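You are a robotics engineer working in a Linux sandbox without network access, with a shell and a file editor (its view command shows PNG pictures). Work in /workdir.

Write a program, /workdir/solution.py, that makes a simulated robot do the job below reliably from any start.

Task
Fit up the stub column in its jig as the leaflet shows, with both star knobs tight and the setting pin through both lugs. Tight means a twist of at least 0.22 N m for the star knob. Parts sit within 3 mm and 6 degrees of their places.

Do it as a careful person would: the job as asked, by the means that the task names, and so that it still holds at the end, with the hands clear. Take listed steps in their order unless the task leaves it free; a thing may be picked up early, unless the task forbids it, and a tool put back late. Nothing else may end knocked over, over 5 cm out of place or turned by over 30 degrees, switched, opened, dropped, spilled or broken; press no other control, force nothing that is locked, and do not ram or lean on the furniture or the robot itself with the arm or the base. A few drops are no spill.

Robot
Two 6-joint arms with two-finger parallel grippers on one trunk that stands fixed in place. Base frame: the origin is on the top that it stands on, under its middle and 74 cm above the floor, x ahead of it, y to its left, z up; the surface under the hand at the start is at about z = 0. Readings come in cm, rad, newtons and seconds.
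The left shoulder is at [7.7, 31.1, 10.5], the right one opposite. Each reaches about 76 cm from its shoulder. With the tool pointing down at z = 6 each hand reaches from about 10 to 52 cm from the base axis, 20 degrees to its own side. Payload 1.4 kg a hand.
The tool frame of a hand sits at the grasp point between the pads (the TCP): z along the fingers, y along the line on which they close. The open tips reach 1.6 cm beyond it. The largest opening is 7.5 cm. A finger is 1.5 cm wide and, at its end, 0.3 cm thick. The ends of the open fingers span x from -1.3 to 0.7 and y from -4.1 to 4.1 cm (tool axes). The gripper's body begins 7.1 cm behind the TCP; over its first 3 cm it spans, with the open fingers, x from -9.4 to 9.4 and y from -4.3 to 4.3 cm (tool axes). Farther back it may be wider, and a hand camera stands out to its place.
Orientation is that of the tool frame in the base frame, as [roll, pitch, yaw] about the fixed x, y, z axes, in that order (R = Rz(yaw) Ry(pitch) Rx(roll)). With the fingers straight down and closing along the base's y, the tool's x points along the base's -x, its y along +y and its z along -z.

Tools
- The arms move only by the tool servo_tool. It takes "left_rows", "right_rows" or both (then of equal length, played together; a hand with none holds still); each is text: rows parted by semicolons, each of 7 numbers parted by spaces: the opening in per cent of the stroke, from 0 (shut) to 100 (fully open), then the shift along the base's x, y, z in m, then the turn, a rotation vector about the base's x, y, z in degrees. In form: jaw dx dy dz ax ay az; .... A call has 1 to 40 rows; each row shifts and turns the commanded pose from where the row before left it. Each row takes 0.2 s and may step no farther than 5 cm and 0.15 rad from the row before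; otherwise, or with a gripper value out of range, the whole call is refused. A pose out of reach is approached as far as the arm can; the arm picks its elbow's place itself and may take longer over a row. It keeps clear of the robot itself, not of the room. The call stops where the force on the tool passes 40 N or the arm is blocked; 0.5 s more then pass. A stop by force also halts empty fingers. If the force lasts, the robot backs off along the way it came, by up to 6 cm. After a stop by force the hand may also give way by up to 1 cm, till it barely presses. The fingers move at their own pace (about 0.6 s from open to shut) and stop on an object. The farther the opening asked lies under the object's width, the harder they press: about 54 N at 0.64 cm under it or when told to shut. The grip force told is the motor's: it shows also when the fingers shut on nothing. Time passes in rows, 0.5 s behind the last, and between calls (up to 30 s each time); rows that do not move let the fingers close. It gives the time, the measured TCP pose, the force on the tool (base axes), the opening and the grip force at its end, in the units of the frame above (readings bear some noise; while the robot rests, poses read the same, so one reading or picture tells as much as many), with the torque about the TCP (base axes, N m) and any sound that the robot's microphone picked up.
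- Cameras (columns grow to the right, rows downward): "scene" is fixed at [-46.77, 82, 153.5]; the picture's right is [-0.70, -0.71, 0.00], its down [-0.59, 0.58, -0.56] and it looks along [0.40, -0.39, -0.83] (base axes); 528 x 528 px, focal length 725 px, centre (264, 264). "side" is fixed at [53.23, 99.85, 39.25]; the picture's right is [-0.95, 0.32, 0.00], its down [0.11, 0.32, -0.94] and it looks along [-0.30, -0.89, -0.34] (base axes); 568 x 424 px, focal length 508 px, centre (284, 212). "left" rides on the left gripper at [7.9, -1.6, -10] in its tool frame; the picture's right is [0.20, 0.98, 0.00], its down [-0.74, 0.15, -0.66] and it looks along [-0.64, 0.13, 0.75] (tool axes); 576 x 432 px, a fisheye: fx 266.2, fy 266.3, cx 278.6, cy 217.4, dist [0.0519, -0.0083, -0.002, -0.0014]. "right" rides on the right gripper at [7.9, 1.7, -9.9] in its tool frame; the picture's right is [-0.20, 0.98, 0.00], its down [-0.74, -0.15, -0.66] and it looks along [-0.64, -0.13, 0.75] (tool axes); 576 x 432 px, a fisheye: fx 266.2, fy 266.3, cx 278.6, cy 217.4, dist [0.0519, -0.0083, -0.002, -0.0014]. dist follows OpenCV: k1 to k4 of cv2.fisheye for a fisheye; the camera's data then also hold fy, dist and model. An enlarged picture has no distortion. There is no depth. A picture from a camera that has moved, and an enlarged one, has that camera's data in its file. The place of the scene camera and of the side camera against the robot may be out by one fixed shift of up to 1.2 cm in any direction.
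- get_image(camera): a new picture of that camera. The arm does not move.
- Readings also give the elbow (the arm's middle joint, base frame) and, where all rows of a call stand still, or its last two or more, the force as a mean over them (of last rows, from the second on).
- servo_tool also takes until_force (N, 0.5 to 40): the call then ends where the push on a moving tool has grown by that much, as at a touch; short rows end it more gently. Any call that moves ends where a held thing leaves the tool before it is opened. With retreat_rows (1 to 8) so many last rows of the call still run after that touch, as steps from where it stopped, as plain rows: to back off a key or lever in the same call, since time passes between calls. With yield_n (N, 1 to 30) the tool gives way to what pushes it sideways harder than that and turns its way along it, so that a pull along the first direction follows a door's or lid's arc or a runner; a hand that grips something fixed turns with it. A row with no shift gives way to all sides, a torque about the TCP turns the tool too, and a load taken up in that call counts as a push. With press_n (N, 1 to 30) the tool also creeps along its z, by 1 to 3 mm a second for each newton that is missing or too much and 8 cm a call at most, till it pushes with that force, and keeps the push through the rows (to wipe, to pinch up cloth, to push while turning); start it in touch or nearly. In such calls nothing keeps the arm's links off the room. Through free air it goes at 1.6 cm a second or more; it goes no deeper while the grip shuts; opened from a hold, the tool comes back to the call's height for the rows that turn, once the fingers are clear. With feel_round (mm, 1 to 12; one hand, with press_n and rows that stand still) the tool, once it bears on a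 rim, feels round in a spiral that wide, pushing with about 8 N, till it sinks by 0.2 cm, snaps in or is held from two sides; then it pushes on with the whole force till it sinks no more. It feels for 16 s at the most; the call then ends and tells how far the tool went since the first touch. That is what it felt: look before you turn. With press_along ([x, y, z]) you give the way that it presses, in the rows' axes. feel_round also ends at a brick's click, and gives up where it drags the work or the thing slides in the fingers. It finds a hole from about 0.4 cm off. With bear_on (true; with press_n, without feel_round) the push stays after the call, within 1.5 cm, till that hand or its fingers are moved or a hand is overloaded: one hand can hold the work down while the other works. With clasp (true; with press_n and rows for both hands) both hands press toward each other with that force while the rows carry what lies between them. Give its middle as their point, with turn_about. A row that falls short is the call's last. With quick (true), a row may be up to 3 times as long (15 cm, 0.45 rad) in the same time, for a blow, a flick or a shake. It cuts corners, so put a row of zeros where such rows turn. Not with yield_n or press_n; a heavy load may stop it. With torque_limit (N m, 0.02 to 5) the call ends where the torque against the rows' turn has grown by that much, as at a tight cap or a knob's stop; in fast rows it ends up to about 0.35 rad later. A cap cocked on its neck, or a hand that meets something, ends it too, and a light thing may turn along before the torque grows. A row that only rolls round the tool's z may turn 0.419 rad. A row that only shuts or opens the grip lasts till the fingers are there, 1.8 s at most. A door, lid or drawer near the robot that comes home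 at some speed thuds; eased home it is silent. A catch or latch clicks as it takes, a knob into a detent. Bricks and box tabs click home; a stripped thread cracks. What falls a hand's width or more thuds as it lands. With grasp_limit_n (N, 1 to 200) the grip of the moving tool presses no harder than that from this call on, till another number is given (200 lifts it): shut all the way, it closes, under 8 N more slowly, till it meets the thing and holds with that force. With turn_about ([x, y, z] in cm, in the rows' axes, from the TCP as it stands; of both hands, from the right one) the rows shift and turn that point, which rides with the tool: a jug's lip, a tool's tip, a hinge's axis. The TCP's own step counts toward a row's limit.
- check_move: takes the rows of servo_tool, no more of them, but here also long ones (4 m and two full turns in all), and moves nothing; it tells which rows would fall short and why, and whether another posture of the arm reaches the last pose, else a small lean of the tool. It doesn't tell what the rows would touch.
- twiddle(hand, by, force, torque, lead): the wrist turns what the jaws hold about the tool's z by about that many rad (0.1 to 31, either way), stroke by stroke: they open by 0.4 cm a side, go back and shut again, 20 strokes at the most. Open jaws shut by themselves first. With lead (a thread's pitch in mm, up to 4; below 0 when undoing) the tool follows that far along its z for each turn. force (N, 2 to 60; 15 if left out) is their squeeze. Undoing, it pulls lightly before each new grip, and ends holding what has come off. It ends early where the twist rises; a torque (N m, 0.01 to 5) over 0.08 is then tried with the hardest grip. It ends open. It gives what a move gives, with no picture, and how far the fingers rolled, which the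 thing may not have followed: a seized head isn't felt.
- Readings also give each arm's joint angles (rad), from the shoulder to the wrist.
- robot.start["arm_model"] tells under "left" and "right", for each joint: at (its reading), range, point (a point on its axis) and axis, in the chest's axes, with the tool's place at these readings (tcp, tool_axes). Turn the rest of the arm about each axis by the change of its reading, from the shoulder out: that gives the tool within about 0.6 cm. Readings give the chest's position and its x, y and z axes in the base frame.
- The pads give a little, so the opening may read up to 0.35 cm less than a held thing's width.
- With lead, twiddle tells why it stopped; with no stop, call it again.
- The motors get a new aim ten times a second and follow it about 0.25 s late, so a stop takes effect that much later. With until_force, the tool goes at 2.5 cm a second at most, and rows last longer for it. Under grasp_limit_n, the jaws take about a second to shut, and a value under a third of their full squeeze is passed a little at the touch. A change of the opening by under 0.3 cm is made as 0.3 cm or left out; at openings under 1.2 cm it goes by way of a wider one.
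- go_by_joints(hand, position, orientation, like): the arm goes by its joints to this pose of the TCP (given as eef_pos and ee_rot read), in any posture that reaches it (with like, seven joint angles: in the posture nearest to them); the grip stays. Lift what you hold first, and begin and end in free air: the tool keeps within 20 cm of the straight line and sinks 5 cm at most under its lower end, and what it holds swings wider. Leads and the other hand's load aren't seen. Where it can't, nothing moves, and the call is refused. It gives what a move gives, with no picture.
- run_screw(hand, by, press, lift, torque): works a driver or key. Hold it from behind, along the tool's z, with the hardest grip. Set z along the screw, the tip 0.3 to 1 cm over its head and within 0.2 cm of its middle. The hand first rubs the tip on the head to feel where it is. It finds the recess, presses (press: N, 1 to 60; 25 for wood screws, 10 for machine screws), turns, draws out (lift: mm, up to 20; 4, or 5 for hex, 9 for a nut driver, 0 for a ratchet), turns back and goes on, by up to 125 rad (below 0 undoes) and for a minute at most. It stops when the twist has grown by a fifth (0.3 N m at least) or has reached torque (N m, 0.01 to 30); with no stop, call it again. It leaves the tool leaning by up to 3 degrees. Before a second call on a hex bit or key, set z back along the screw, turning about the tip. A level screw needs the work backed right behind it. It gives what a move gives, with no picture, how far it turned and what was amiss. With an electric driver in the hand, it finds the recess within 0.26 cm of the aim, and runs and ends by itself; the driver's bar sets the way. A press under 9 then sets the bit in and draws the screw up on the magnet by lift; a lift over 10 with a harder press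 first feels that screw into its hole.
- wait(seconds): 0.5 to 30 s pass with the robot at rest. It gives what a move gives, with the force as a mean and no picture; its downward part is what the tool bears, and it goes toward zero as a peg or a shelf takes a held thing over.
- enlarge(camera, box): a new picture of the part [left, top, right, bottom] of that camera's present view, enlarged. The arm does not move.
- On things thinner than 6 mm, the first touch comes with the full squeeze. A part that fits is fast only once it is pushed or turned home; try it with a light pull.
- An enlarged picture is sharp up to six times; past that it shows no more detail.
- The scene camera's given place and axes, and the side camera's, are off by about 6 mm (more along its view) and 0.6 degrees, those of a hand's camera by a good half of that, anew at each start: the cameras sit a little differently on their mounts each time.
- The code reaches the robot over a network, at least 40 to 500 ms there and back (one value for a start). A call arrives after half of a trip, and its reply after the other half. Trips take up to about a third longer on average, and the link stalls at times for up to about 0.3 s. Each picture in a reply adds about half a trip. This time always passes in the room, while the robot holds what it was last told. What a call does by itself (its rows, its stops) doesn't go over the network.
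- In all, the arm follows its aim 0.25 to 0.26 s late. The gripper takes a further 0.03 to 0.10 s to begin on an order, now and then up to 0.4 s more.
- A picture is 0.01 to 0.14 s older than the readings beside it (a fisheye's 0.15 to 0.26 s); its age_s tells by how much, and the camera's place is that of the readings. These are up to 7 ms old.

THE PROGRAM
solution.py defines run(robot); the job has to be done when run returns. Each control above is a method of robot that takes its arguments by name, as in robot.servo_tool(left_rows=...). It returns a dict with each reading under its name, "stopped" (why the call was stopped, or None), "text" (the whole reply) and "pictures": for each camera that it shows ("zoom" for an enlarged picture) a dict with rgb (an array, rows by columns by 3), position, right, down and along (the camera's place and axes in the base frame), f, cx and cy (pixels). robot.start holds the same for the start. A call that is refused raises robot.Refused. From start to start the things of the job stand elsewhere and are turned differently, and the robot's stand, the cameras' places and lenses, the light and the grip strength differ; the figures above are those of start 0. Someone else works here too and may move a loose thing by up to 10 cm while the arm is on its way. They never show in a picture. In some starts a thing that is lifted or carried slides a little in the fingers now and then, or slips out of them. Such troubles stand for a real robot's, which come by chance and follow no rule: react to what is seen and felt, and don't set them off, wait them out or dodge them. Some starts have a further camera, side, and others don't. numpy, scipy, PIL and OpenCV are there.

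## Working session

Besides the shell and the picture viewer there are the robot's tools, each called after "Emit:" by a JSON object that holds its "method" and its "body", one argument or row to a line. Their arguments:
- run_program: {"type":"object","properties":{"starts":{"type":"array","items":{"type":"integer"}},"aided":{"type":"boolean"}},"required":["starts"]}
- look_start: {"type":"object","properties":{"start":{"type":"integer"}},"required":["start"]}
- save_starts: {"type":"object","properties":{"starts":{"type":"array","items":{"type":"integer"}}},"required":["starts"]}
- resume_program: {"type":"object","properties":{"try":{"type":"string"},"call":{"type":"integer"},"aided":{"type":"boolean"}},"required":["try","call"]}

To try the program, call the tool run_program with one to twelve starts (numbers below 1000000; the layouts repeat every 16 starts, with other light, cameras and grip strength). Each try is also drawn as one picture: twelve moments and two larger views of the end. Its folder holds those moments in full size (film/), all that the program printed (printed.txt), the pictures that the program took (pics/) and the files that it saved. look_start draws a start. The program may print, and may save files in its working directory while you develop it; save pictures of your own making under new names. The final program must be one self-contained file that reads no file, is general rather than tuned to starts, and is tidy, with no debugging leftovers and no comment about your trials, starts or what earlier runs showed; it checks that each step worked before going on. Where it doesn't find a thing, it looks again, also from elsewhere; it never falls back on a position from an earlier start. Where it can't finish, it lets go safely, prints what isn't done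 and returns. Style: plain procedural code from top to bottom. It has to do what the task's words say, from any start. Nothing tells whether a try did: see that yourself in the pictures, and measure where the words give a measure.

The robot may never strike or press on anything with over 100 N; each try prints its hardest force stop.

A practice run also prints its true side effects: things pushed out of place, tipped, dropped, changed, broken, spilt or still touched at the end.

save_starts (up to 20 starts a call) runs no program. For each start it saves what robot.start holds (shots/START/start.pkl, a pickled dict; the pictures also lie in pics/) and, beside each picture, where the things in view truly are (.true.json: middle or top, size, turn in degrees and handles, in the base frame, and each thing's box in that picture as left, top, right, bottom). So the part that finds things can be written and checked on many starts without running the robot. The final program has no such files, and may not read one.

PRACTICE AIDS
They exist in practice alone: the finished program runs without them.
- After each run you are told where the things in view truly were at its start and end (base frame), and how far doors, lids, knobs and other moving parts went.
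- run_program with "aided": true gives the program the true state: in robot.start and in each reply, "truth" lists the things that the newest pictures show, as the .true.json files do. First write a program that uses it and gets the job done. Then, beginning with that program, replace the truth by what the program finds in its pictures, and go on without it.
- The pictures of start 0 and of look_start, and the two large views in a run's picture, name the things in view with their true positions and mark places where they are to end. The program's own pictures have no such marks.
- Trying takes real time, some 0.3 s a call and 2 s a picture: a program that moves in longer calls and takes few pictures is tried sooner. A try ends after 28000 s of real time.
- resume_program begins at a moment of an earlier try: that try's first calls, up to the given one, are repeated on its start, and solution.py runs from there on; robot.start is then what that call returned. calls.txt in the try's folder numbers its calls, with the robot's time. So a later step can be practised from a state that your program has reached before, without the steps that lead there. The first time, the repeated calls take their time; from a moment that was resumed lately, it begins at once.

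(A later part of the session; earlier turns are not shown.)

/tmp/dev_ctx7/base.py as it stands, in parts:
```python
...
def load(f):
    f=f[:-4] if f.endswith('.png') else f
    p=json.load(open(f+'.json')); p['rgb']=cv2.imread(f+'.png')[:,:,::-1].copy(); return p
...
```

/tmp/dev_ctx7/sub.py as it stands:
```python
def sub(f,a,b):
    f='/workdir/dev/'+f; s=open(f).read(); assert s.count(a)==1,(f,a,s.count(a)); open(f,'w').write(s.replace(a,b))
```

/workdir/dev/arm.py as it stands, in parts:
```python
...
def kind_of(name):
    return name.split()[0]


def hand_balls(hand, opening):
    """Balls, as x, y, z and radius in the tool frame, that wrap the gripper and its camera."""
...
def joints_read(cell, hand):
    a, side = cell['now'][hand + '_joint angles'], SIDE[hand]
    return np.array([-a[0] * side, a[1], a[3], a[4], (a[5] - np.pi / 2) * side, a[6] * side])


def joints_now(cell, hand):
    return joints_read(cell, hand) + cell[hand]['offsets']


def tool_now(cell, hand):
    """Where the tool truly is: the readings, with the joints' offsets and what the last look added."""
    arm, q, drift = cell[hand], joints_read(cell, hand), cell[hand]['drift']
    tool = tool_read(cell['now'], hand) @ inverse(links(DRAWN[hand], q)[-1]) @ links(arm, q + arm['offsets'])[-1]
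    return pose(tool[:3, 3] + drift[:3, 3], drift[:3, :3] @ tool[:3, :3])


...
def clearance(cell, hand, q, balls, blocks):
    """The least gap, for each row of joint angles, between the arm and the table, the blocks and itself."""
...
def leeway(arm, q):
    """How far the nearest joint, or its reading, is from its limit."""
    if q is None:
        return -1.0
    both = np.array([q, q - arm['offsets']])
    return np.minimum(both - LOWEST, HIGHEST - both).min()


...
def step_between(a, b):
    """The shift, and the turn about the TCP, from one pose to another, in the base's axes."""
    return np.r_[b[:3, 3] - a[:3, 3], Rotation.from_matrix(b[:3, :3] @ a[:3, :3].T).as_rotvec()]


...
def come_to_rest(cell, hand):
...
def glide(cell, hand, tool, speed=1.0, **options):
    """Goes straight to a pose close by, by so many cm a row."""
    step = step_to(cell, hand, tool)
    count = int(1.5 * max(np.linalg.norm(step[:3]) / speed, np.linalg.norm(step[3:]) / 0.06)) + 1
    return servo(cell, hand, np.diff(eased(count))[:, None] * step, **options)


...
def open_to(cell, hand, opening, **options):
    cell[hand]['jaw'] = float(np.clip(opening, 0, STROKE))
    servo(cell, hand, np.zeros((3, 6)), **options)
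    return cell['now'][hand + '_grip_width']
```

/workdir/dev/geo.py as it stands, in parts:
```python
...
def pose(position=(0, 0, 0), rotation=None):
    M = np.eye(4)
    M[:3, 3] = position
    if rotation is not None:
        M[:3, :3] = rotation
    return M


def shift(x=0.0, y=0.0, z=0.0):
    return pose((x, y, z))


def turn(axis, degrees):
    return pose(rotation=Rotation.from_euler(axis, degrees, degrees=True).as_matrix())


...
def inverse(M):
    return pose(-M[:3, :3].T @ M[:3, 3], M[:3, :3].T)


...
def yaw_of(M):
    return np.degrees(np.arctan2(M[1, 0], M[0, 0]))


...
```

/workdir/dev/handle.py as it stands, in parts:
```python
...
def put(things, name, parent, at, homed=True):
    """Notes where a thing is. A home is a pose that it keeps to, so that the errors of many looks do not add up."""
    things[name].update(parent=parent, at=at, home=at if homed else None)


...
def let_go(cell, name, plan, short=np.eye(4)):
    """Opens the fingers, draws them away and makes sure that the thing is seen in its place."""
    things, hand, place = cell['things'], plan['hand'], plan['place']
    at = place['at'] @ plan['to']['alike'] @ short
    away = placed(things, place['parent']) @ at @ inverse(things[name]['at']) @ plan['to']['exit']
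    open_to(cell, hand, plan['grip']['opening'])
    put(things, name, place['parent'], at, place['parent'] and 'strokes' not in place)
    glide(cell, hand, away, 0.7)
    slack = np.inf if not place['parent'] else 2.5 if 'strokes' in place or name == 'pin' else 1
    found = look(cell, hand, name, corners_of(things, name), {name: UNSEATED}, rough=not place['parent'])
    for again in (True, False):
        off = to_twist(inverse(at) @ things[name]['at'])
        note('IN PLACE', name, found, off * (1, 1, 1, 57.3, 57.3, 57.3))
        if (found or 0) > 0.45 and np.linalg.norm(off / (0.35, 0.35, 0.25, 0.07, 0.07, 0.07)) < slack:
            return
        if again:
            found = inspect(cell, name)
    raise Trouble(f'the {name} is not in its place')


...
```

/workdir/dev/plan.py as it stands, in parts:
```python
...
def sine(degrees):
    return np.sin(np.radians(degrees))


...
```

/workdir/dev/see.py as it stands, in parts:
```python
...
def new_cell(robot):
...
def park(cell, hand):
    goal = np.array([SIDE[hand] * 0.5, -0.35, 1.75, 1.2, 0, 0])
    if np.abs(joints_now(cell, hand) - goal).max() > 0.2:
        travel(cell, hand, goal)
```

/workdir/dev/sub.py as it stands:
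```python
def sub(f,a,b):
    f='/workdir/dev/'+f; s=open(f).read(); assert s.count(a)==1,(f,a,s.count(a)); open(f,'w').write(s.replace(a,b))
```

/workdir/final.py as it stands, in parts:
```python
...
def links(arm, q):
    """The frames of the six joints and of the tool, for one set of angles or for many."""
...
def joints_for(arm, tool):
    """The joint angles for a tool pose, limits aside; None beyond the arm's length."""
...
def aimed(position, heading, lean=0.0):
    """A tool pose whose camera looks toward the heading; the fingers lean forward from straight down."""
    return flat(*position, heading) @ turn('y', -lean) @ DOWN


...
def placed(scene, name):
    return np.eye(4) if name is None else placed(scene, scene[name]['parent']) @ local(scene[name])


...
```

Emit:
{"method": "run_program", "body": {
  "starts": [205,209,210,211,215,219,220,222]
}}

```text
start 205: the program ran to its end; ended at 3561 s after 2091 calls; force stops 0; side effects: none; picture: runs/036_start205/film.png
truly, at the start (base frame, cm): sole plate middle [51.1, 45.4, 2.3], turned -129.0 degrees; slotted head plate middle [61.2, 37.2, 2.3], turned -129.0 degrees; square post middle [82.3, 39.7, 5.3], turned 68.0 degrees; stiffener gusset middle [26.7, 2.9, 4.7], turned 144.0 degrees; stiffener gusset middle [23.7, -1.2, 4.7], turned 144.0 degrees; stiffener gusset middle [20.7, -5.2, 4.7], turned 144.0 degrees; stiffener gusset middle [17.8, -9.2, 4.7], turned 144.0 degrees; fork lug middle [33.5, -2.1, 3.9], turned 144.0 degrees; fork lug middle [30.5, -6.2, 3.9], turned 144.0 degrees; setting pin middle [25.8, -12.6, 3.4], turned -126.0 degrees; clamp strap middle [68.8, 52.5, 0.5], turned 57.0 degrees; clamp strap middle [46.6, 58.2, 0.5], turned 51.0 degrees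; star knob middle [34.0, -25.9, 1.2], turned 91.0 degrees; star knob middle [50.1, 1.4, 1.2], turned 117.0 degrees; plate rest middle [55.2, 42.1, 1.0], turned -129.0 degrees; gusset holder middle [25.6, -5.7, 1.6], turned -126.0 degrees
truly, at the end (base frame, cm): sole plate middle [40.3, 16.3, 2.3], turned 135.0 degrees; slotted head plate middle [40.4, 16.3, 12.3], turned -135.0 degrees; square post middle [40.4, 16.2, 7.3], turned 45.0 degrees; stiffener gusset middle [43.5, 19.4, 5.3], turned 45.0 degrees; stiffener gusset middle [37.2, 13.1, 5.3], turned -135.0 degrees; stiffener gusset middle [37.2, 19.4, 5.3], turned 136.0 degrees; stiffener gusset middle [43.5, 13.1, 5.3], turned -45.0 degrees; fork lug middle [39.3, 17.5, 14.5], turned -135.0 degrees; fork lug middle [41.5, 15.2, 14.5], turned -135.0 degrees; setting pin middle [40.5, 16.3, 15.1], turned -135.0 degrees; clamp strap middle [49.8, 19.4, 3.1], turned 46.0 degrees; clamp strap middle [30.7, 13.1, 3.1], turned 45.0 degrees; star knob middle [30.8, 13.1, 4.8], turned -126.0 degrees; star knob middle [49.9, 19.4, 4.8], turned 177.0 degrees; gusset holder middle [25.6, -5.7, 1.6], turned -126.0 degrees; plate rest middle [55.2, 42.1, 1.0], turned -129.0 degrees

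start 209: the program ran to its end; ended at 2818 s after 1581 calls; force stops 0; side effects: none; picture: runs/036_start209/film.png
truly, at the start (base frame, cm): sole plate middle [29.9, 23.7, 2.3], turned -89.0 degrees; slotted head plate middle [42.9, 23.9, 2.3], turned -89.0 degrees; square post middle [58.9, 42.2, 5.3], turned -131.0 degrees; stiffener gusset middle [24.6, -22.3, 4.7], turned -170.0 degrees; stiffener gusset middle [25.5, -27.3, 4.7], turned -170.0 degrees; stiffener gusset middle [26.4, -32.2, 4.7], turned -170.0 degrees; stiffener gusset middle [27.3, -37.1, 4.7], turned -170.0 degrees; fork lug middle [32.9, -20.8, 3.9], turned -170.0 degrees; fork lug middle [33.8, -25.7, 3.9], turned -170.0 degrees; setting pin middle [35.2, -33.6, 3.4], turned -80.0 degrees; clamp strap middle [15.5, 8.7, 0.5], turned -14.0 degrees; clamp strap middle [18.1, 36.0, 0.5], turned -118.0 degrees; star knob middle [51.6, -37.0, 1.2], turned 91.0 degrees; star knob middle [49.5, -26.9, 1.2], turned 109.0 degrees; plate rest middle [35.2, 23.8, 1.0], turned -89.0 degrees; gusset holder middle [30.0, -29.0, 1.6], turned -80.0 degrees
truly, at the end (base frame, cm): sole plate middle [32.0, 0.0, 2.3], turned -90.0 degrees; slotted head plate middle [31.9, 0.0, 12.3], turned -90.0 degrees; square post middle [32.0, 0.0, 7.3], turned 90.0 degrees; stiffener gusset middle [32.0, -4.4, 5.3], turned -90.0 degrees; stiffener gusset middle [27.5, 0.0, 5.3], turned 180.0 degrees; stiffener gusset middle [32.0, 4.5, 5.3], turned 90.0 degrees; stiffener gusset middle [36.5, 0.0, 5.3], turned 0.0 degrees; fork lug middle [30.4, 0.0, 14.5], turned -90.0 degrees; fork lug middle [33.6, 0.0, 14.5], turned -90.0 degrees; setting pin middle [31.9, 0.0, 15.1], turned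 -90.0 degrees; clamp strap middle [36.5, 9.1, 3.1], turned -90.0 degrees; clamp strap middle [27.5, -9.0, 3.1], turned 90.0 degrees; star knob middle [36.5, 9.0, 4.8], turned 30.0 degrees; star knob middle [27.5, -9.0, 4.8], turned 91.0 degrees; gusset holder middle [30.0, -29.0, 1.6], turned -80.0 degrees; plate rest middle [35.2, 23.8, 1.0], turned -89.0 degrees

start 210: the program ran to its end; ended at 2977 s after 1631 calls; force stops 0; side effects: none; picture: runs/036_start210/film.png
truly, at the start (base frame, cm): sole plate middle [32.9, 51.1, 2.3], turned -95.0 degrees; slotted head plate middle [45.8, 49.9, 2.3], turned -95.0 degrees; square post middle [17.6, 60.9, 5.3], turned -122.0 degrees; stiffener gusset middle [29.0, 3.5, 4.7], turned 147.0 degrees; stiffener gusset middle [26.3, -0.7, 4.7], turned 147.0 degrees; stiffener gusset middle [23.6, -4.9, 4.7], turned 147.0 degrees; stiffener gusset middle [20.9, -9.1, 4.7], turned 147.0 degrees; fork lug middle [36.1, -1.0, 3.9], turned 147.0 degrees; fork lug middle [33.4, -5.3, 3.9], turned 147.0 degrees; setting pin middle [29.1, -12.0, 3.4], turned -123.0 degrees; clamp strap middle [45.3, 77.4, 0.5], turned -50.0 degrees; clamp strap middle [8.4, 49.5, 0.5], turned 149.0 degrees; star knob middle [48.6, 16.7, 1.2], turned -28.0 degrees; star knob middle [59.4, -3.8, 1.2], turned 134.0 degrees; plate rest middle [38.1, 50.6, 1.0], turned -95.0 degrees; stub column leaflet middle [65.2, 26.3, 13.3], turned -91.0 degrees
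truly, at the end (base frame, cm): sole plate middle [32.0, 25.0, 2.3], turned 180.0 degrees; slotted head plate middle [32.1, 25.1, 12.3], turned 90.0 degrees; square post middle [32.0, 25.0, 7.3], turned 90.0 degrees; stiffener gusset middle [32.0, 29.5, 5.3], turned 90.0 degrees; stiffener gusset middle [27.6, 25.0, 5.3], turned -180.0 degrees; stiffener gusset middle [32.0, 20.5, 5.3], turned -91.0 degrees; stiffener gusset middle [36.5, 24.9, 5.3], turned 0.0 degrees; fork lug middle [30.5, 25.1, 14.5], turned -90.0 degrees; fork lug middle [33.6, 25.0, 14.5], turned -90.0 degrees; setting pin middle [32.0, 25.1, 15.1], turned -92.0 degrees; clamp strap middle [27.5, 16.0, 3.1], turned 89.0 degrees; clamp strap middle [36.6, 34.0, 3.1], turned 90.0 degrees; star knob middle [27.5, 16.0, 4.8], turned -141.0 degrees; star knob middle [36.5, 34.0, 4.8], turned -20.0 degrees; plate rest middle [38.1, 50.6, 1.0], turned -95.0 degrees; stub column leaflet middle [65.2, 26.3, 13.3], turned -91.0 degrees

start 211: the program ran to its end; ended at 2252 s after 1514 calls; force stops 0; side effects: none; picture: runs/036_start211/film.png
truly, at the start (base frame, cm): sole plate middle [34.5, 53.1, 2.3], turned -90.0 degrees; slotted head plate middle [47.5, 53.1, 2.3], turned -90.0 degrees; square post middle [46.9, 72.7, 5.3], turned -36.0 degrees; stiffener gusset middle [15.4, -0.5, 4.7], turned -159.0 degrees; stiffener gusset middle [17.2, -5.2, 4.7], turned -159.0 degrees; stiffener gusset middle [19.0, -9.8, 4.7], turned -159.0 degrees; stiffener gusset middle [20.8, -14.5, 4.7], turned -159.0 degrees; fork lug middle [23.2, 2.6, 3.9], turned -159.0 degrees; fork lug middle [25.0, -2.1, 3.9], turned -159.0 degrees; setting pin middle [27.9, -9.6, 3.4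], turned -69.0 degrees; clamp strap middle [48.6, 36.0, 0.5], turned 29.0 degrees; clamp strap middle [21.4, 64.4, 0.5], turned 6.0 degrees; star knob middle [37.5, 7.1, 1.2], turned 161.0 degrees; star knob middle [50.0, 4.8, 1.2], turned 136.0 degrees; stub column leaflet middle [66.1, 28.7, 13.3], turned -91.0 degrees; plate rest middle [39.7, 53.1, 1.0], turned -90.0 degrees
truly, at the end (base frame, cm): sole plate middle [32.0, 25.0, 2.3], turned 180.0 degrees; slotted head plate middle [32.1, 25.0, 12.3], turned 90.0 degrees; square post middle [32.1, 24.9, 7.3], turned -90.0 degrees; stiffener gusset middle [32.1, 29.4, 5.3], turned 90.0 degrees; stiffener gusset middle [36.5, 25.0, 5.3], turned 0.0 degrees; stiffener gusset middle [32.0, 20.6, 5.3], turned -90.0 degrees; stiffener gusset middle [27.6, 25.0, 5.3], turned -180.0 degrees; fork lug middle [30.5, 25.0, 14.5], turned -90.0 degrees; fork lug middle [33.7, 25.0, 14.5], turned -90.0 degrees; setting pin middle [32.0, 25.0, 15.1], turned -91.0 degrees; clamp strap middle [27.5, 16.0, 3.1], turned -90.0 degrees; clamp strap middle [36.5, 34.0, 3.1], turned 90.0 degrees; star knob middle [36.5, 34.0, 4.8], turned -171.0 degrees; star knob middle [27.5, 16.0, 4.8], turned -140.0 degrees; plate rest middle [39.7, 53.1, 1.0], turned -90.0 degrees; gusset holder middle [22.0, -6.0, 1.6], turned -69.0 degrees

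start 215: the program ran to its end; ended at 1391 s after 825 calls; force stops 0; side effects: none; picture: runs/036_start215/film.png
truly, at the start (base frame, cm): sole plate middle [33.1, 31.1, 2.3], turned -70.0 degrees; slotted head plate middle [45.3, 35.5, 2.3], turned -70.0 degrees; square post middle [51.0, 49.8, 5.3], turned -132.0 degrees; stiffener gusset middle [19.3, -18.9, 4.7], turned -165.0 degrees; stiffener gusset middle [20.6, -23.7, 4.7], turned -165.0 degrees; stiffener gusset middle [21.9, -28.5, 4.7], turned -165.0 degrees; stiffener gusset middle [23.2, -33.4, 4.7], turned -165.0 degrees; fork lug middle [27.5, -16.7, 3.9], turned -165.0 degrees; fork lug middle [28.8, -21.5, 3.9], turned -165.0 degrees; setting pin middle [30.9, -29.2, 3.4], turned -75.0 degrees; clamp strap middle [21.2, 50.4, 0.5], turned -145.0 degrees; clamp strap middle [14.4, 35.0, 0.5], turned -77.0 degrees; star knob middle [43.8, 8.0, 1.2], turned 17.0 degrees; star knob middle [15.2, -5.4, 1.2], turned -131.0 degrees; plate rest middle [38.0, 32.9, 1.0], turned -70.0 degrees; gusset holder middle [25.3, -25.0, 1.6], turned -75.0 degrees
truly, at the end (base frame, cm): sole plate middle [32.0, 5.0, 2.3], turned -90.0 degrees; slotted head plate middle [45.3, 35.5, 2.3], turned -70.0 degrees; square post middle [51.0, 49.8, 5.3], turned -132.0 degrees; stiffener gusset middle [19.3, -18.9, 4.7], turned -165.0 degrees; stiffener gusset middle [20.6, -23.7, 4.7], turned -165.0 degrees; stiffener gusset middle [21.9, -28.5, 4.7], turned -165.0 degrees; stiffener gusset middle [23.2, -33.4, 4.7], turned -165.0 degrees; fork lug middle [27.5, -16.7, 3.9], turned -165.0 degrees; fork lug middle [28.8, -21.5, 3.9], turned -165.0 degrees; setting pin middle [30.9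, -29.2, 3.4], turned -75.0 degrees; clamp strap middle [27.4, -4.0, 3.1], turned 90.0 degrees; clamp strap middle [14.3, 35.4, 0.5], turned -77.0 degrees; star knob middle [43.8, 8.0, 1.2], turned 17.0 degrees; star knob middle [15.2, -5.4, 1.2], turned -131.0 degrees; plate rest middle [38.0, 32.9, 1.0], turned -70.0 degrees; gusset holder middle [25.3, -25.0, 1.6], turned -75.0 degrees
FAIL Trouble('the strap 1 could not be brought to its place')

start 219: the program ran to its end; ended at 2980 s after 1492 calls; force stops 4, the hardest at 40 N; side effects: none; picture: runs/036_start219/film.png
truly, at the start (base frame, cm): sole plate middle [30.9, 50.3, 2.3], turned -88.0 degrees; slotted head plate middle [43.9, 50.7, 2.3], turned -88.0 degrees; square post middle [57.5, 59.2, 5.3], turned 50.0 degrees; stiffener gusset middle [13.8, -2.1, 4.7], turned -144.0 degrees; stiffener gusset middle [16.8, -6.1, 4.7], turned -144.0 degrees; stiffener gusset middle [19.7, -10.2, 4.7], turned -144.0 degrees; stiffener gusset middle [22.7, -14.2, 4.7], turned -144.0 degrees; fork lug middle [20.7, 2.9, 3.9], turned -144.0 degrees; fork lug middle [23.6, -1.2, 3.9], turned -144.0 degrees; setting pin middle [28.3, -7.6, 3.4], turned -54.0 degrees; clamp strap middle [9.3, 58.4, 0.5], turned 9.0 degrees; clamp strap middle [12.2, 49.7, 0.5], turned 79.0 degrees; star knob middle [48.3, 19.5, 1.2], turned -158.0 degrees; star knob middle [40.1, -9.2, 1.2], turned 56.0 degrees; plate rest middle [36.1, 50.4, 1.0], turned -88.0 degrees; stub column leaflet middle [63.7, 21.8, 13.3], turned -88.0 degrees
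truly, at the end (base frame, cm): sole plate middle [32.0, 25.0, 2.3], turned -180.0 degrees; slotted head plate middle [32.1, 25.1, 12.3], turned 90.0 degrees; square post middle [32.0, 25.0, 7.3], turned -90.0 degrees; stiffener gusset middle [36.5, 25.0, 5.3], turned 1.0 degrees; stiffener gusset middle [32.0, 29.5, 5.3], turned 90.0 degrees; stiffener gusset middle [32.0, 20.5, 5.3], turned -90.0 degrees; stiffener gusset middle [27.6, 24.9, 5.3], turned -179.0 degrees; fork lug middle [30.5, 25.1, 14.5], turned -90.0 degrees; fork lug middle [33.7, 25.1, 14.5], turned -90.0 degrees; setting pin middle [32.1, 25.1, 15.1], turned -91.0 degrees; clamp strap middle [27.6, 16.1, 3.1], turned -90.0 degrees; clamp strap middle [36.5, 34.0, 3.1], turned 90.0 degrees; star knob middle [36.5, 34.0, 4.8], turned -19.0 degrees; star knob middle [27.5, 16.0, 4.8], turned 39.0 degrees; plate rest middle [36.1, 50.4, 1.0], turned -88.0 degrees; stub column leaflet middle [63.7, 21.8, 13.3], turned -88.0 degrees

start 220: the program ran to its end; ended at 2340 s after 1526 calls; force stops 0; side effects: none; picture: runs/036_start220/film.png
truly, at the start (base frame, cm): sole plate middle [31.5, 20.2, 2.3], turned -85.0 degrees; slotted head plate middle [44.5, 21.5, 2.3], turned -85.0 degrees; square post middle [38.4, 43.7, 5.3], turned -4.0 degrees; stiffener gusset middle [24.9, -23.9, 4.7], turned -180.0 degrees; stiffener gusset middle [24.9, -28.9, 4.7], turned -180.0 degrees; stiffener gusset middle [24.9, -33.9, 4.7], turned -180.0 degrees; stiffener gusset middle [25.0, -38.9, 4.7], turned -180.0 degrees; fork lug middle [33.4, -23.9, 3.9], turned -180.0 degrees; fork lug middle [33.4, -28.9, 3.9], turned -180.0 degrees; setting pin middle [33.4, -36.9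, 3.4], turned -90.0 degrees; clamp strap middle [15.5, 18.7, 0.5], turned 129.0 degrees; clamp strap middle [23.0, 45.9, 0.5], turned 76.0 degrees; star knob middle [14.9, -3.4, 1.2], turned -141.0 degrees; star knob middle [42.0, -52.0, 1.2], turned 39.0 degrees; plate rest middle [36.7, 20.7, 1.0], turned -85.0 degrees; gusset holder middle [29.1, -31.4, 1.6], turned -90.0 degrees
truly, at the end (base frame, cm): sole plate middle [32.0, -5.0, 2.3], turned -90.0 degrees; slotted head plate middle [32.1, -5.0, 12.3], turned 0.0 degrees; square post middle [32.0, -5.0, 7.3], turned 0.0 degrees; stiffener gusset middle [32.0, -0.5, 5.3], turned 90.0 degrees; stiffener gusset middle [36.5, -5.0, 5.3], turned 0.0 degrees; stiffener gusset middle [27.5, -5.0, 5.3], turned -180.0 degrees; stiffener gusset middle [32.0, -9.4, 5.3], turned -90.0 degrees; fork lug middle [32.0, -6.6, 14.5], turned 180.0 degrees; fork lug middle [32.1, -3.3, 14.5], turned 180.0 degrees; setting pin middle [32.1, -4.8, 15.1], turned -2.0 degrees; clamp strap middle [36.6, 3.9, 3.1], turned 90.0 degrees; clamp strap middle [27.5, -14.0, 3.1], turned -90.0 degrees; star knob middle [36.5, 4.0, 4.8], turned -22.0 degrees; star knob middle [27.5, -14.0, 4.8], turned 91.0 degrees; plate rest middle [36.7, 20.7, 1.0], turned -85.0 degrees; stub column leaflet middle [53.0, -14.0, 13.3], turned -96.0 degrees

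start 222: the program ran to its end; ended at 3218 s after 1575 calls; force stops 0; side effects: none; picture: runs/036_start222/film.png
truly, at the start (base frame, cm): sole plate middle [23.6, 42.4, 2.3], turned -100.0 degrees; slotted head plate middle [36.4, 40.1, 2.3], turned -100.0 degrees; square post middle [54.7, 53.7, 5.3], turned -72.0 degrees; stiffener gusset middle [28.2, -10.6, 4.7], turned -167.0 degrees; stiffener gusset middle [29.3, -15.5, 4.7], turned -167.0 degrees; stiffener gusset middle [30.4, -20.4, 4.7], turned -167.0 degrees; stiffener gusset middle [31.5, -25.3, 4.7], turned -167.0 degrees; fork lug middle [36.5, -8.8, 3.9], turned -167.0 degrees; fork lug middle [37.5, -13.7, 3.9], turned -167.0 degrees; setting pin middle [39.3, -21.5, 3.4], turned -77.0 degrees; clamp strap middle [7.9, 51.7, 0.5], turned -23.0 degrees; clamp strap middle [33.2, 59.6, 0.5], turned 2.0 degrees; star knob middle [49.2, 11.0, 1.2], turned -117.0 degrees; star knob middle [57.2, -13.2, 1.2], turned 175.0 degrees; gusset holder middle [33.9, -17.0, 1.6], turned -77.0 degrees; plate rest middle [28.8, 41.5, 1.0], turned -100.0 degrees
truly, at the end (base frame, cm): sole plate middle [32.0, 15.0, 2.3], turned -180.0 degrees; slotted head plate middle [32.1, 15.1, 12.3], turned 90.0 degrees; square post middle [32.0, 15.0, 7.3], turned -90.0 degrees; stiffener gusset middle [32.0, 19.4, 5.3], turned 91.0 degrees; stiffener gusset middle [27.5, 15.0, 5.3], turned 180.0 degrees; stiffener gusset middle [32.0, 10.5, 5.3], turned -90.0 degrees; stiffener gusset middle [36.5, 15.0, 5.3], turned 1.0 degrees; fork lug middle [30.5, 15.1, 14.5], turned -90.0 degrees; fork lug middle [33.7, 15.1, 14.5], turned -91.0 degrees; setting pin middle [32.0, 15.1,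 15.1], turned -91.0 degrees; clamp strap middle [36.5, 24.0, 3.1], turned 90.0 degrees; clamp strap middle [27.5, 6.1, 3.1], turned -90.0 degrees; star knob middle [36.5, 24.0, 4.8], turned -84.0 degrees; star knob middle [27.5, 6.0, 4.8], turned -116.0 degrees; plate rest middle [28.8, 41.5, 1.0], turned -100.0 degrees; gusset holder middle [33.9, -17.0, 1.6], turned -77.0 degrees
```

```bash
cd /workdir/runs; echo 220; grep -n "post tabs\|PICK post\|DONE post" 036_start220/log.txt | cut -c1-100; grep -B1 -A1 "post tabs" 036_start220/log.txt | grep "^look" | cut -c1-60; echo 215; ../dev/D 036_start215 14 110; echo 219; grep -n -B3 "^STOP" 036_start219/log.txt | grep -v torque | grep -B3 "STOP" | cut -c1-150 | tail -24
```

```text
220
484:post tabs [0.49 0.31 0.   0.  ]
487:PICK post left lean 30 cost 2.16 t 1301.4
488:post tabs [0.66 0.1  0.   0.  ]
492:post tabs [0.71 0.3  0.   0.  ]
497:post tabs [0.66 0.05 0.   0.  ]
502:post tabs [0.71 0.11 0.   0.  ]
582:DONE post t 1400.1
look 91 post post=0.63/682 hand [-0.01 -0.    0.03 -0.07 -0.
look 92 post post=0.66/735 hand [-0.01  0.02  0.09 -0.03 -0.
look 93 post post=0.64/770 hand [ 0.    0.    0.02 -0.02  0.
look 94 post post=0.59/837 hand [ 0.02 -0.02 -0.04  0.05 -0.
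look 95 post post=0.58/836 hand [-0.    0.02 -0.   -0.21 -0.
215
RECOGNISE 116 strap 1 0 [26.4 73.4  1.2] [0.51, 0.41, 0.41, 0.41] 0.51 227.0 [[-0.01  1.    0.07]
RECOGNISE 117 strap 1 1 [23.7  75.61  6.29] [0.1, 0.27, 0.24, 0.25, 0.15, 0.24, 0.22, 0.36] 0.36 433.0 [[ 0.01
RECOGNISE 118 strap 1 2 [22.09 76.03  7.31] [0.13, 0.28, 0.19, 0.2, 0.12, 0.33, 0.32, 0.22] 0.32 294.0 [[ 0.02
RECOGNISE 119 strap 1 0 [19.2 -0.2  1.2] [0.13, 0.08, 0.12, 0.07] 0.13 191.0 [[-0.99  0.   -0.17]
RECOGNISE 120 strap 1 0 [46.  71.8  1.2] [0.55, 0.63, 0.42, 0.42] 0.55 184.0 [[-0.    0.95  0.32]
RECOGNISE 121 strap 1 1 [45.96 73.47  6.84] [0.31, 0.35, 0.19, 0.2, 0.3, 0.27, 0.3, 0.37] 0.37 335.0 [[ 0.    
RECOGNISE 122 strap 1 2 [46.   75.4   1.79] [0.3, 0.17, 0.39, 0.4, 0.12, 0.16, 0.27, 0.17] 0.4 353.0 [[ 0.01  
RECOGNISE 123 strap 1 0 [22.8 17.8  1.2] [0.38, 0.25, 0.2, 0.1] 0.38 54.0 [[-1.   -0.    0.01]
RECOGNISE 124 strap 1 1 [22.78 14.77  0.84] [0.43, 0.43, 0.08, 0.1, 0.11, 0.1, 0.1, 0.08] 0.43 110.0 [[ 1.   -
RECOGNISE 125 strap 1 2 [22.78 14.75  1.09] [0.08, 0.07, 0.09, 0.1, 0.0, 0.21, 0.1, 0.2] 0.0 0.0 [[-1.   -0.  
RECOGNISE 126 strap 1 0 [14.  38.2  1.2] [0.83, 0.87, 0.86, 0.86] 0.83 149.0 [[ 0.09  0.07  0.99]
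RECOGNISE 127 strap 1 1 [14.15 35.43  0.28] [0.62, 0.79, 0.79, 0.79, 0.79, 0.79, 0.79, 0.79] 0.79 326.0 [[ 0.0
PICK strap 1 left lean -15 cost 6.71 t 1334.9
TROUBLE the left hand does not get to the strap 1 None 
219
334-look 57 knob 2 kno2=0.28/194 hand [-0.01  0.01 -0.02  0.06 -0.42 -0.  ]
335-TROUBLE the knob 2 is not where it was None 
336-== checkpoint trouble 0 call 408 time 925.5
337:STOP left stopped in row 3 (left hand): the force on the tool passed its limit at 40 N (the readings are from after the stop); the commanded pose 
--
344-look 60 knob 2 kno2=0.67/515 hand [-0.08  0.11 -0.25  0.83 -0.   -0.  ]
345-   moved knob 2 [ 0.97 -1.21  0.    0.    0.   -0.01]
346-  miss 1.7 0.77
347:STOP left stopped in row 5 (left hand): the force on the tool passed its limit at 40 N (the readings are from after the stop); the commanded pose 
--
351-stops so far: 2, the hardest at 40 N
352-stopped in row 5 (left hand): the force on the tool passed its limit at 40 N (the readings are from after the stop); the commanded pose is now the
353-== checkpoint trouble 1 call 432 time 986.9
354:STOP left stopped in row 2 (left hand): the force on the tool passed its limit at 40 N (the readings are from after the stop); the commanded pose 
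355:STOP left stopped in row 5 (left hand): the force on the tool passed its limit at 40 N (the readings are from after the stop); the commanded pose 
--
534-AGAIN post post 0.54 0.55 79.48 81.35
535-look 97 post post=0.54/551 hand [0. 0. 0. 0. 0. 0.]
536-   moved post [ 0.01  0.    0.    0.03 -0.04 -0.04]
537:STOP left stopped in row 14 (left hand): the arm was blocked; the commanded pose is now the measured one [0.2, 0.4, -3.6] [47.0, 69.1, 27.6]
```

```bash
cd /workdir/runs; sed -n '486,490p;500,512p;570,583p' 036_start220/log.txt | grep -v "slide\|swings" | cut -c1-130; grep -n "PICK head" -A3 036_start220/log.txt | cut -c1-100; ../dev/S 036_start220:91 92 95 103
```

```text
   moved post [0.03 0.   0.   0.   0.   0.03]
PICK post left lean 30 cost 2.16 t 1301.4
post tabs [0.66 0.1  0.   0.  ]
look 92 post post=0.66/735 hand [-0.01  0.02  0.09 -0.03 -0.65  0.  ]
   moved post [ 0.08 -0.17  0.    0.    0.   -0.23]
  miss 0.07 0.54
  shut 4.96
post tabs [0.71 0.11 0.   0.  ]
look 95 post post=0.58/836 hand [-0.    0.02 -0.   -0.21 -0.03  0.  ]
   moved post [ 0.02 -0.06  0.    0.    0.   -0.02]
  gripped [ 0.05 -0.   -0.06 -0.03  0.25 -0.49]
   moved sole [ 0.   -0.    0.   -0.01 -0.05 -0.01]
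   moved post [ 0.    0.    0.01  0.   -0.14 -0.04]
  lined 0.07 0.11 [-0.12  0.12  1.05  1.51  1.52  0.09]
  seat 1 [ 0.1  -0.01 -0.02  0.06 -0.09  0.22] [0.0, -0.5, -2.9]
AGAIN post post 0.62 0.61 93.46 91.9
look 104 sole jigg=0.72/261 sole=0.79/496 post=0.62/427 hand [-0.02  0.01 -0.   -0.06 -0.09 -0.12]
   moved sole [-0.   -0.01  0.   -0.01  0.01 -0.04]
   moved post [-0.07 -0.01 -0.   -0.04  0.3  -0.01]
  seat seen [ 0.01 -0.02 -0.02 -0.05  0.1   0.12]
look 105 post jigg=0.74/193 post=0.66/670 hand [-0.02 -0.02  0.    0.01 -0.17  0.13]
   moved post [ 0.02 -0.04 -0.05 -0.    0.11 -0.15]
IN PLACE post 0.66 [ 0.02 -0.04 -0.05 -0.    0.11 -0.15]
DONE post t 1400.1
== checkpoint post call 772 time 1400.1
1052:PICK head left lean 24 cost 3.95 t 1938.7
1053-AGAIN rest head 0.48 0.76 52.9 221.54
1054-look 182 head rest=0.40/489 head=0.76/615 hand [-0.   -0.01  0.02  1.37 -0.09 -0.02]
1055-   moved head [ 0.31 -0.02  0.01 -0.69  1.14  0.29]
```

View /tmp/a.png

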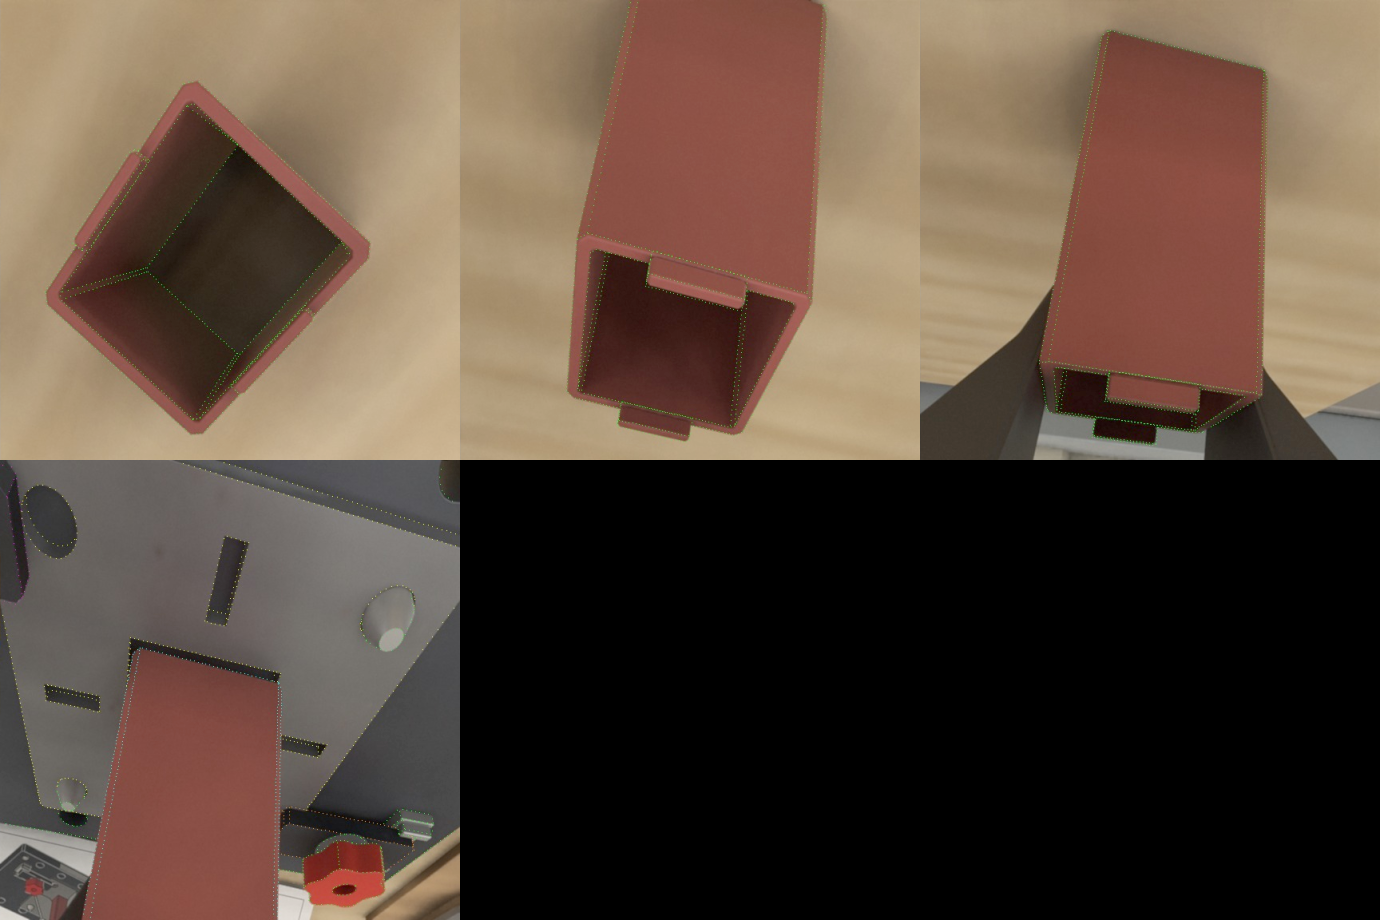

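```bash
cd /workdir/runs; python - <<'EOF'
import sys; sys.path.insert(0,'/workdir/dev')
from sub import sub
sub('handle.py',"""    open_to(cell, hand, plan['grip']['opening'])
    put(things, name, place['parent'], at,""","""    at = at @ inverse(plan['to']['alike'])
    open_to(cell, hand, plan['grip']['opening'])
    put(things, name, place['parent'], at,""")
EOF
grep "^PICK\|^TROUBLE\|^DRAG" 036_start215/log.txt | cut -c1-75 | tail -32 | paste - - | cut -c1-140; awk '/^PICK strap 1/{n++} n==1' 036_start215/log.txt | grep -v "swings\|moved" | head -14 | cut -c1-120;  sed -n '325,375p' 036_start219/log.txt | grep -v "moved\|swings\|^stop\|^$" | cut -c1-110
```

```text
PICK strap 2 left lean 12 cost 2.38 t 247.9	PICK strap 1 left lean -30 cost 4.71 t 312.9
TROUBLE the left hand does not get to the strap 1 None 	PICK strap 1 left lean -30 cost 9.5 t 355.9
TROUBLE the left hand does not get to the strap 1 None 	PICK strap 1 left lean -36 cost 11.1 t 392.1
TROUBLE the left hand does not get to the strap 1 None 	PICK strap 1 left lean -30 cost 11.87 t 433.0
TROUBLE the left hand does not get to the strap 1 None 	PICK strap 1 left lean -36 cost 12.79 t 489.0
TROUBLE the left hand does not get to the strap 1 None 	PICK strap 1 left lean -30 cost 14.32 t 525.3
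TROUBLE the left hand does not get to the strap 1 None 	PICK strap 1 left lean -36 cost 15.24 t 581.3
TROUBLE the left hand does not get to the strap 1 None 	PICK strap 1 left lean -30 cost 16.66 t 624.0
TROUBLE the strap 1 cannot be taken that way None 	PICK strap 1 left lean -36 cost 17.74 t 648.1
TROUBLE the left hand does not get to the strap 1 None 	PICK strap 1 left lean -30 cost 19.25 t 686.4
TROUBLE the left hand does not get to the strap 1 None 	PICK strap 1 left lean -36 cost 20.24 t 750.7
TROUBLE the left hand does not get to the strap 1 None 	PICK strap 1 left lean -30 cost 21.7 t 791.4
TROUBLE the left hand does not get to the strap 1 None 	PICK strap 1 left lean -36 cost 22.75 t 853.6
TROUBLE the left hand does not get to the strap 1 None 	PICK strap 1 left lean -30 cost 24.21 t 893.6
TROUBLE the left hand does not get to the strap 1 None 	DRAG strap 1 left 15 [1.5 2.6 0. ] 6.7
PICK strap 1 left lean -15 cost 6.71 t 1334.9	TROUBLE the left hand does not get to the strap 1 None 
PICK strap 1 left lean -30 cost 4.71 t 312.9
look 23 strap 1 str1=0.87/329 hand [-0.03 -0.02 -0.03 -0.52 -0.2   0.  ]
  miss 2.47 0.29
   held up [ 0.34  0.08 -1.65  0.   -0.   -0.01]
look 24 strap 1 str1=0.86/325 hand [-0.01  0.01  0.01 -0.16 -0.16  0.  ]
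  miss 2.91 1.38
   held up [ 0.31  0.   -1.38  0.    0.   -0.  ]
look 25 strap 1 str1=0.86/327 hand [ 0.   -0.   -0.01  0.08  0.01 -0.  ]
  miss 2.39 0.67
TROUBLE the left hand does not get to the strap 1 None 
== checkpoint trouble 0 call 191 time 342.0
look 26 strap 1 str1=0.87/84 hand [ 0.    0.   -0.01 -0.19 -0.24  0.  ]
look 27 strap 1 str1=0.83/373 hand [-0.02  0.02 -0.14 -0.55 -0.13  0.  ]
== checkpoint knob 1 call 394 time 901.7
PICK knob 2 left lean 0 cost 4.21 t 901.7
look 56 knob 2 kno2=0.73/454 hand [-0.09  0.05 -0.16  1.2  -0.35  0.  ]
  miss 1.57 1.15
   held up [-2.49  2.72 -0.07  0.11  0.09  0.  ]
AGAIN knob 2 knob 2 0.02 0.28 -130.51 -22.35
look 57 knob 2 kno2=0.28/194 hand [-0.01  0.01 -0.02  0.06 -0.42 -0.  ]
TROUBLE the knob 2 is not where it was None 
== checkpoint trouble 0 call 408 time 925.5
STOP left stopped in row 3 (left hand): the force on the tool passed its limit at 40 N (the readings are from 
look 58 knob 2 kno2=0.76/60 hand [ 0.08 -0.07  0.1   0.01 -0.11 -0.04]
look 59 knob 2 kno2=0.71/457 hand [-0.02  0.03 -0.14 -0.01 -0.56 -0.05]
PICK knob 2 left lean 12 cost 5.19 t 957.7
look 60 knob 2 kno2=0.67/515 hand [-0.08  0.11 -0.25  0.83 -0.   -0.  ]
  miss 1.7 0.77
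STOP left stopped in row 5 (left hand): the force on the tool passed its limit at 40 N (the readings are from 
TROUBLE something is in the way of the left hand stopped in row 5 (left hand): the force on the tool passed it
chest position: [-0.01, -0.01, 10.51]
chest axes: [[1.0, 0.0, 0.0], [0.0, 1.0, 0.0], [0.0, 0.0, 1.0]]
== checkpoint trouble 1 call 432 time 986.9
STOP left stopped in row 2 (left hand): the force on the tool passed its limit at 40 N (the readings are from 
STOP left stopped in row 5 (left hand): the force on the tool passed its limit at 40 N (the readings are from 
look 61 knob 2 kno2=0.77/63 hand [ 0.05 -0.06 -0.09  0.27  0.01  0.01]
look 62 knob 2 kno2=0.69/425 hand [ 0.   -0.05 -0.1   0.8   0.11  0.01]
PICK knob 2 left lean -14 cost 6.41 t 1006.7
look 63 knob 2 kno2=0.72/492 hand [-0.04  0.   -0.15  1.34 -0.31 -0.  ]
  miss 1.44 1.22
look 64 knob 2 kno2=0.73/513 hand [ 0.02 -0.   -0.01  0.24  0.31 -0.  ]
  miss 0.18 1.19
  miss 3.08 1.19
look 65 knob 2 kno2=0.73/543 hand [ 0.03  0.    0.04 -0.09 -0.09  0.  ]
  miss 0.17 0.5
  shut 3.29
look 66 knob 2 kno2=0.74/481 hand [-0.02  0.01 -0.02  0.13  0.16  0.01]
  gripped [ 0.09 -0.   -0.01  0.14 -0.3   0.21]
   slide 0.25 0.74 154.08 154.93
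```

```bash
cd /workdir/runs; sed -n '175,178p' 036_start215/calls.txt | cut -c1-200; python - <<'EOF'
import pickle,sys,numpy as np
sys.path.insert(0,'/workdir/dev')
from handle import *
for r,l in (('036_start215','trouble0'),('036_start219','trouble0'),('036_start219','trouble1')):
    c=pickle.load(open(f'/workdir/runs/{r}/cell_{l}.pkl','rb')); h='left'
    print(r,l,'read',joints_read(c,h),'off',np.degrees(c[h]['offsets']),'tool',tool_now(c,h)[:3,3],tool_now(c,h)[:3,2],'F',c['now']['left_wrist_force'],'elbow',c['now']['left_elbow'])
    b=hand_balls(h,c[h]['jaw']); q=joints_now(c,h)
    print('  self/table',clearance(c,h,q,b,[]),'stand',clearance(c,h,q,b,STAND),{n:round(float(clearance(c,h,q,b,[(placed(c['things'],n)@f,hf) for f,hf in BLOCKS[kind_of(n)]])[0]),1) for n in ('leaflet','jig','rest','post')}, c['things']['leaflet']['at'][:2,3],yaw_of(c['things']['leaflet']['at']))
EOF
grep "^locate leaflet" 036_start219/log.txt; ../dev/S 036_start219:w56 w57 w60 036_start215:w23 w24 w25
```

```text
175 323.6 s servo_tool
176 329.0 s servo_tool
177 330.2 s wait
178 330.5 s get_image
036_start215 trouble0 read [ 1.36 -0.1   2.39  1.29 -0.23  0.45] off [ 0.02 -0.14 -0.86  3.15  0.69 -3.07] tool [13.69 35.93  6.34] [ 0.12 -0.49 -0.86] F [0.0, 0.1, -0.4] elbow [5.9, 29.38, 36.8]
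  self/table [2.88] stand [1.37] {'leaflet': 2.9, 'jig': 2.9, 'rest': 2.9, 'post': 2.9} [49.45 -6.32] 4.884465876927761
036_start219 trouble0 read [-0.8   1.02  0.59  1.18 -0.07  1.8 ] off [ 0.28 -0.54  0.5   7.26  1.76 -1.42] tool [ 44.38 -13.69   5.21] [ 0.14 -0.16 -0.98] F [-24.6, 25.1, -10.0] elbow [23.2, 12.49, 24.28]
  self/table [3.92] stand [3.92] {'leaflet': 3.9, 'jig': 3.9, 'rest': 3.9, 'post': 3.9} [54.49 22.11] 1.491097473314769
036_start219 trouble1 read [-0.89  1.06  0.54  1.17 -0.08 -0.17] off [ 0.28 -0.54  0.5   7.26  1.76 -1.42] tool [ 41.53 -10.32   2.86] [ 0.12 -0.21 -0.97] F [2.1, -2.6, 0.1] elbow [21.71, 10.5, 23.4]
  self/table [2.38] stand [2.38] {'leaflet': 2.4, 'jig': 2.4, 'rest': 2.4, 'post': 2.4} [54.49 22.11] 1.491097473314769
locate leaflet [(0.62, array([54.49, 22.11])), (0.53, array([54.51, 21.74])), (0.48, array([54.29, 22.7 ]))]
```

View /tmp/a.png

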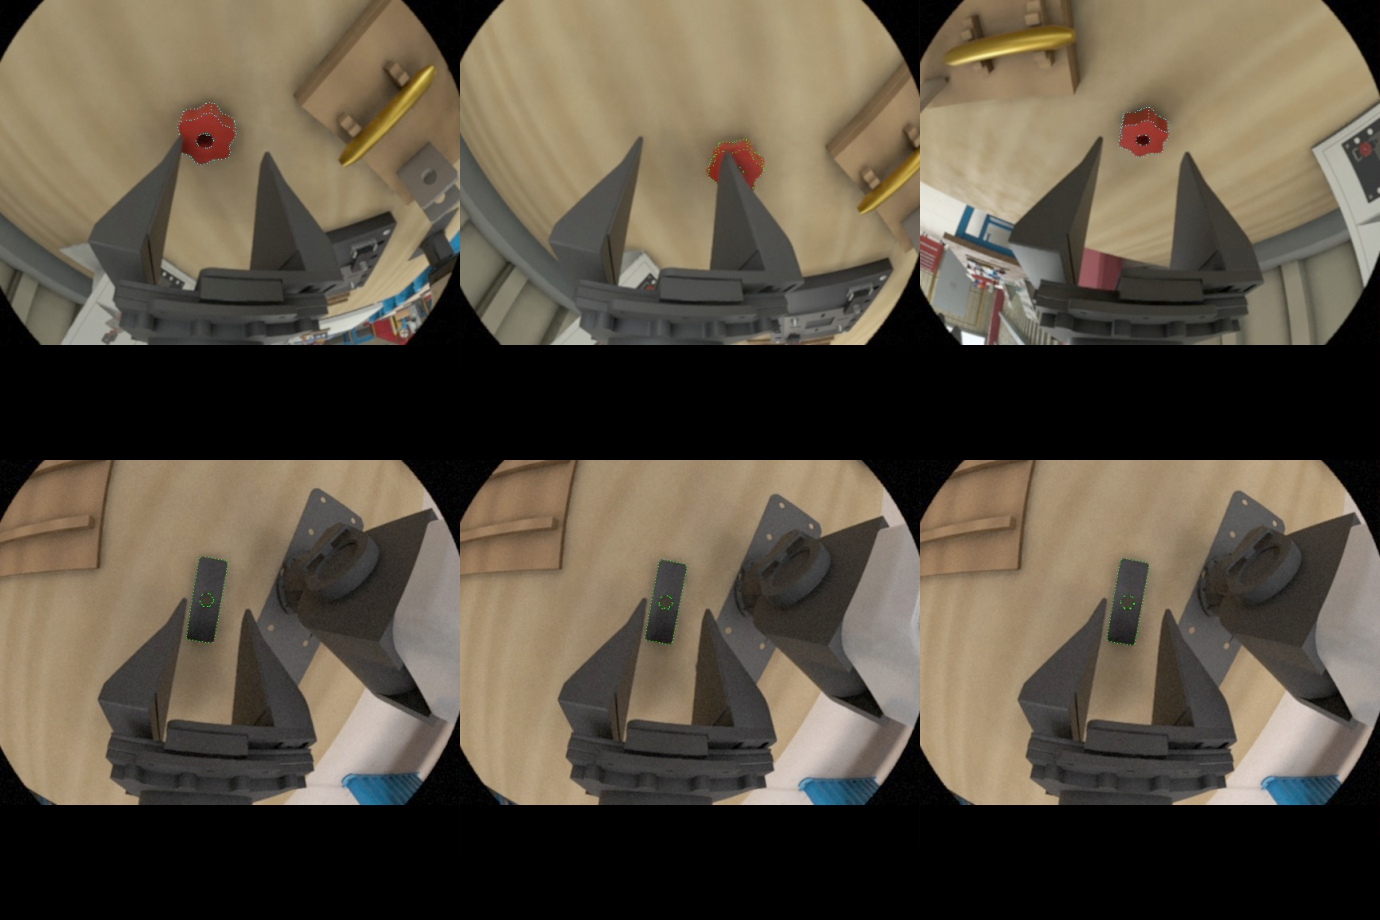

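```bash
cd /workdir; cat > solution.py <<'EOF'
import os; os.environ["OPENBLAS_NUM_THREADS"]="1"
import sys; sys.path.insert(0,'/workdir/dev')
from handle import *
def run(robot):
    cell=new_cell(robot); cell['unseen']=[]; rng=np.random.default_rng(0); out=[]
    for hand in SIDE:
        glide(cell, hand, shift(-2, 0, 5) @ tool_now(cell, hand) @ turn('y', -12), 2); park(cell,hand)
    hand='left'; come_to_rest(cell,hand); q0=joints_read(cell,hand); A=dict(DRAWN[hand],offsets=np.zeros(6))
    while len(out)<500:
        if len(out)%3==2: c,r=np.array([0,0]),rng.uniform(8,18); a=rng.uniform(-40,60)
        else: c,r=np.array([6,30]),rng.uniform(7,17); a=rng.uniform(-110,110)
        end=np.r_[c+r*np.array([np.cos(np.radians(a)),sine(a)]),rng.uniform(2,6)]
        T=aimed(end,rng.uniform(0,360),rng.uniform(-40,40)); a=np.degrees(np.arctan2(end[1]-30,end[0]-6))
        way=np.r_[(end[:2]-c)/r,0]
        Ts=[pose(way*d)@T for d in np.arange(12,-.1,-.6)]
        qs=[joints_for(A,M) for M in Ts]
        if any(leeway(A,q)<.06 for q in qs): continue
        Ts=list(links(A,np.linspace(q0,qs[0],12))[-1])+Ts[1:]
        rows=';'.join(' '.join(f'{v:.5f}' for v in (50,*s[:3]/100,*np.degrees(s[3:]))) for s in (step_between(a,b) for a,b in zip(Ts,Ts[1:])))
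        try: t=robot.check_move(left_rows=rows)['text']
        except robot.Refused as e: t='REFUSED '+str(e)
        out.append((np.array(qs),t))
    pickle.dump(out,open('keep.pkl','wb'))
EOF
```

```text
(no output)
```

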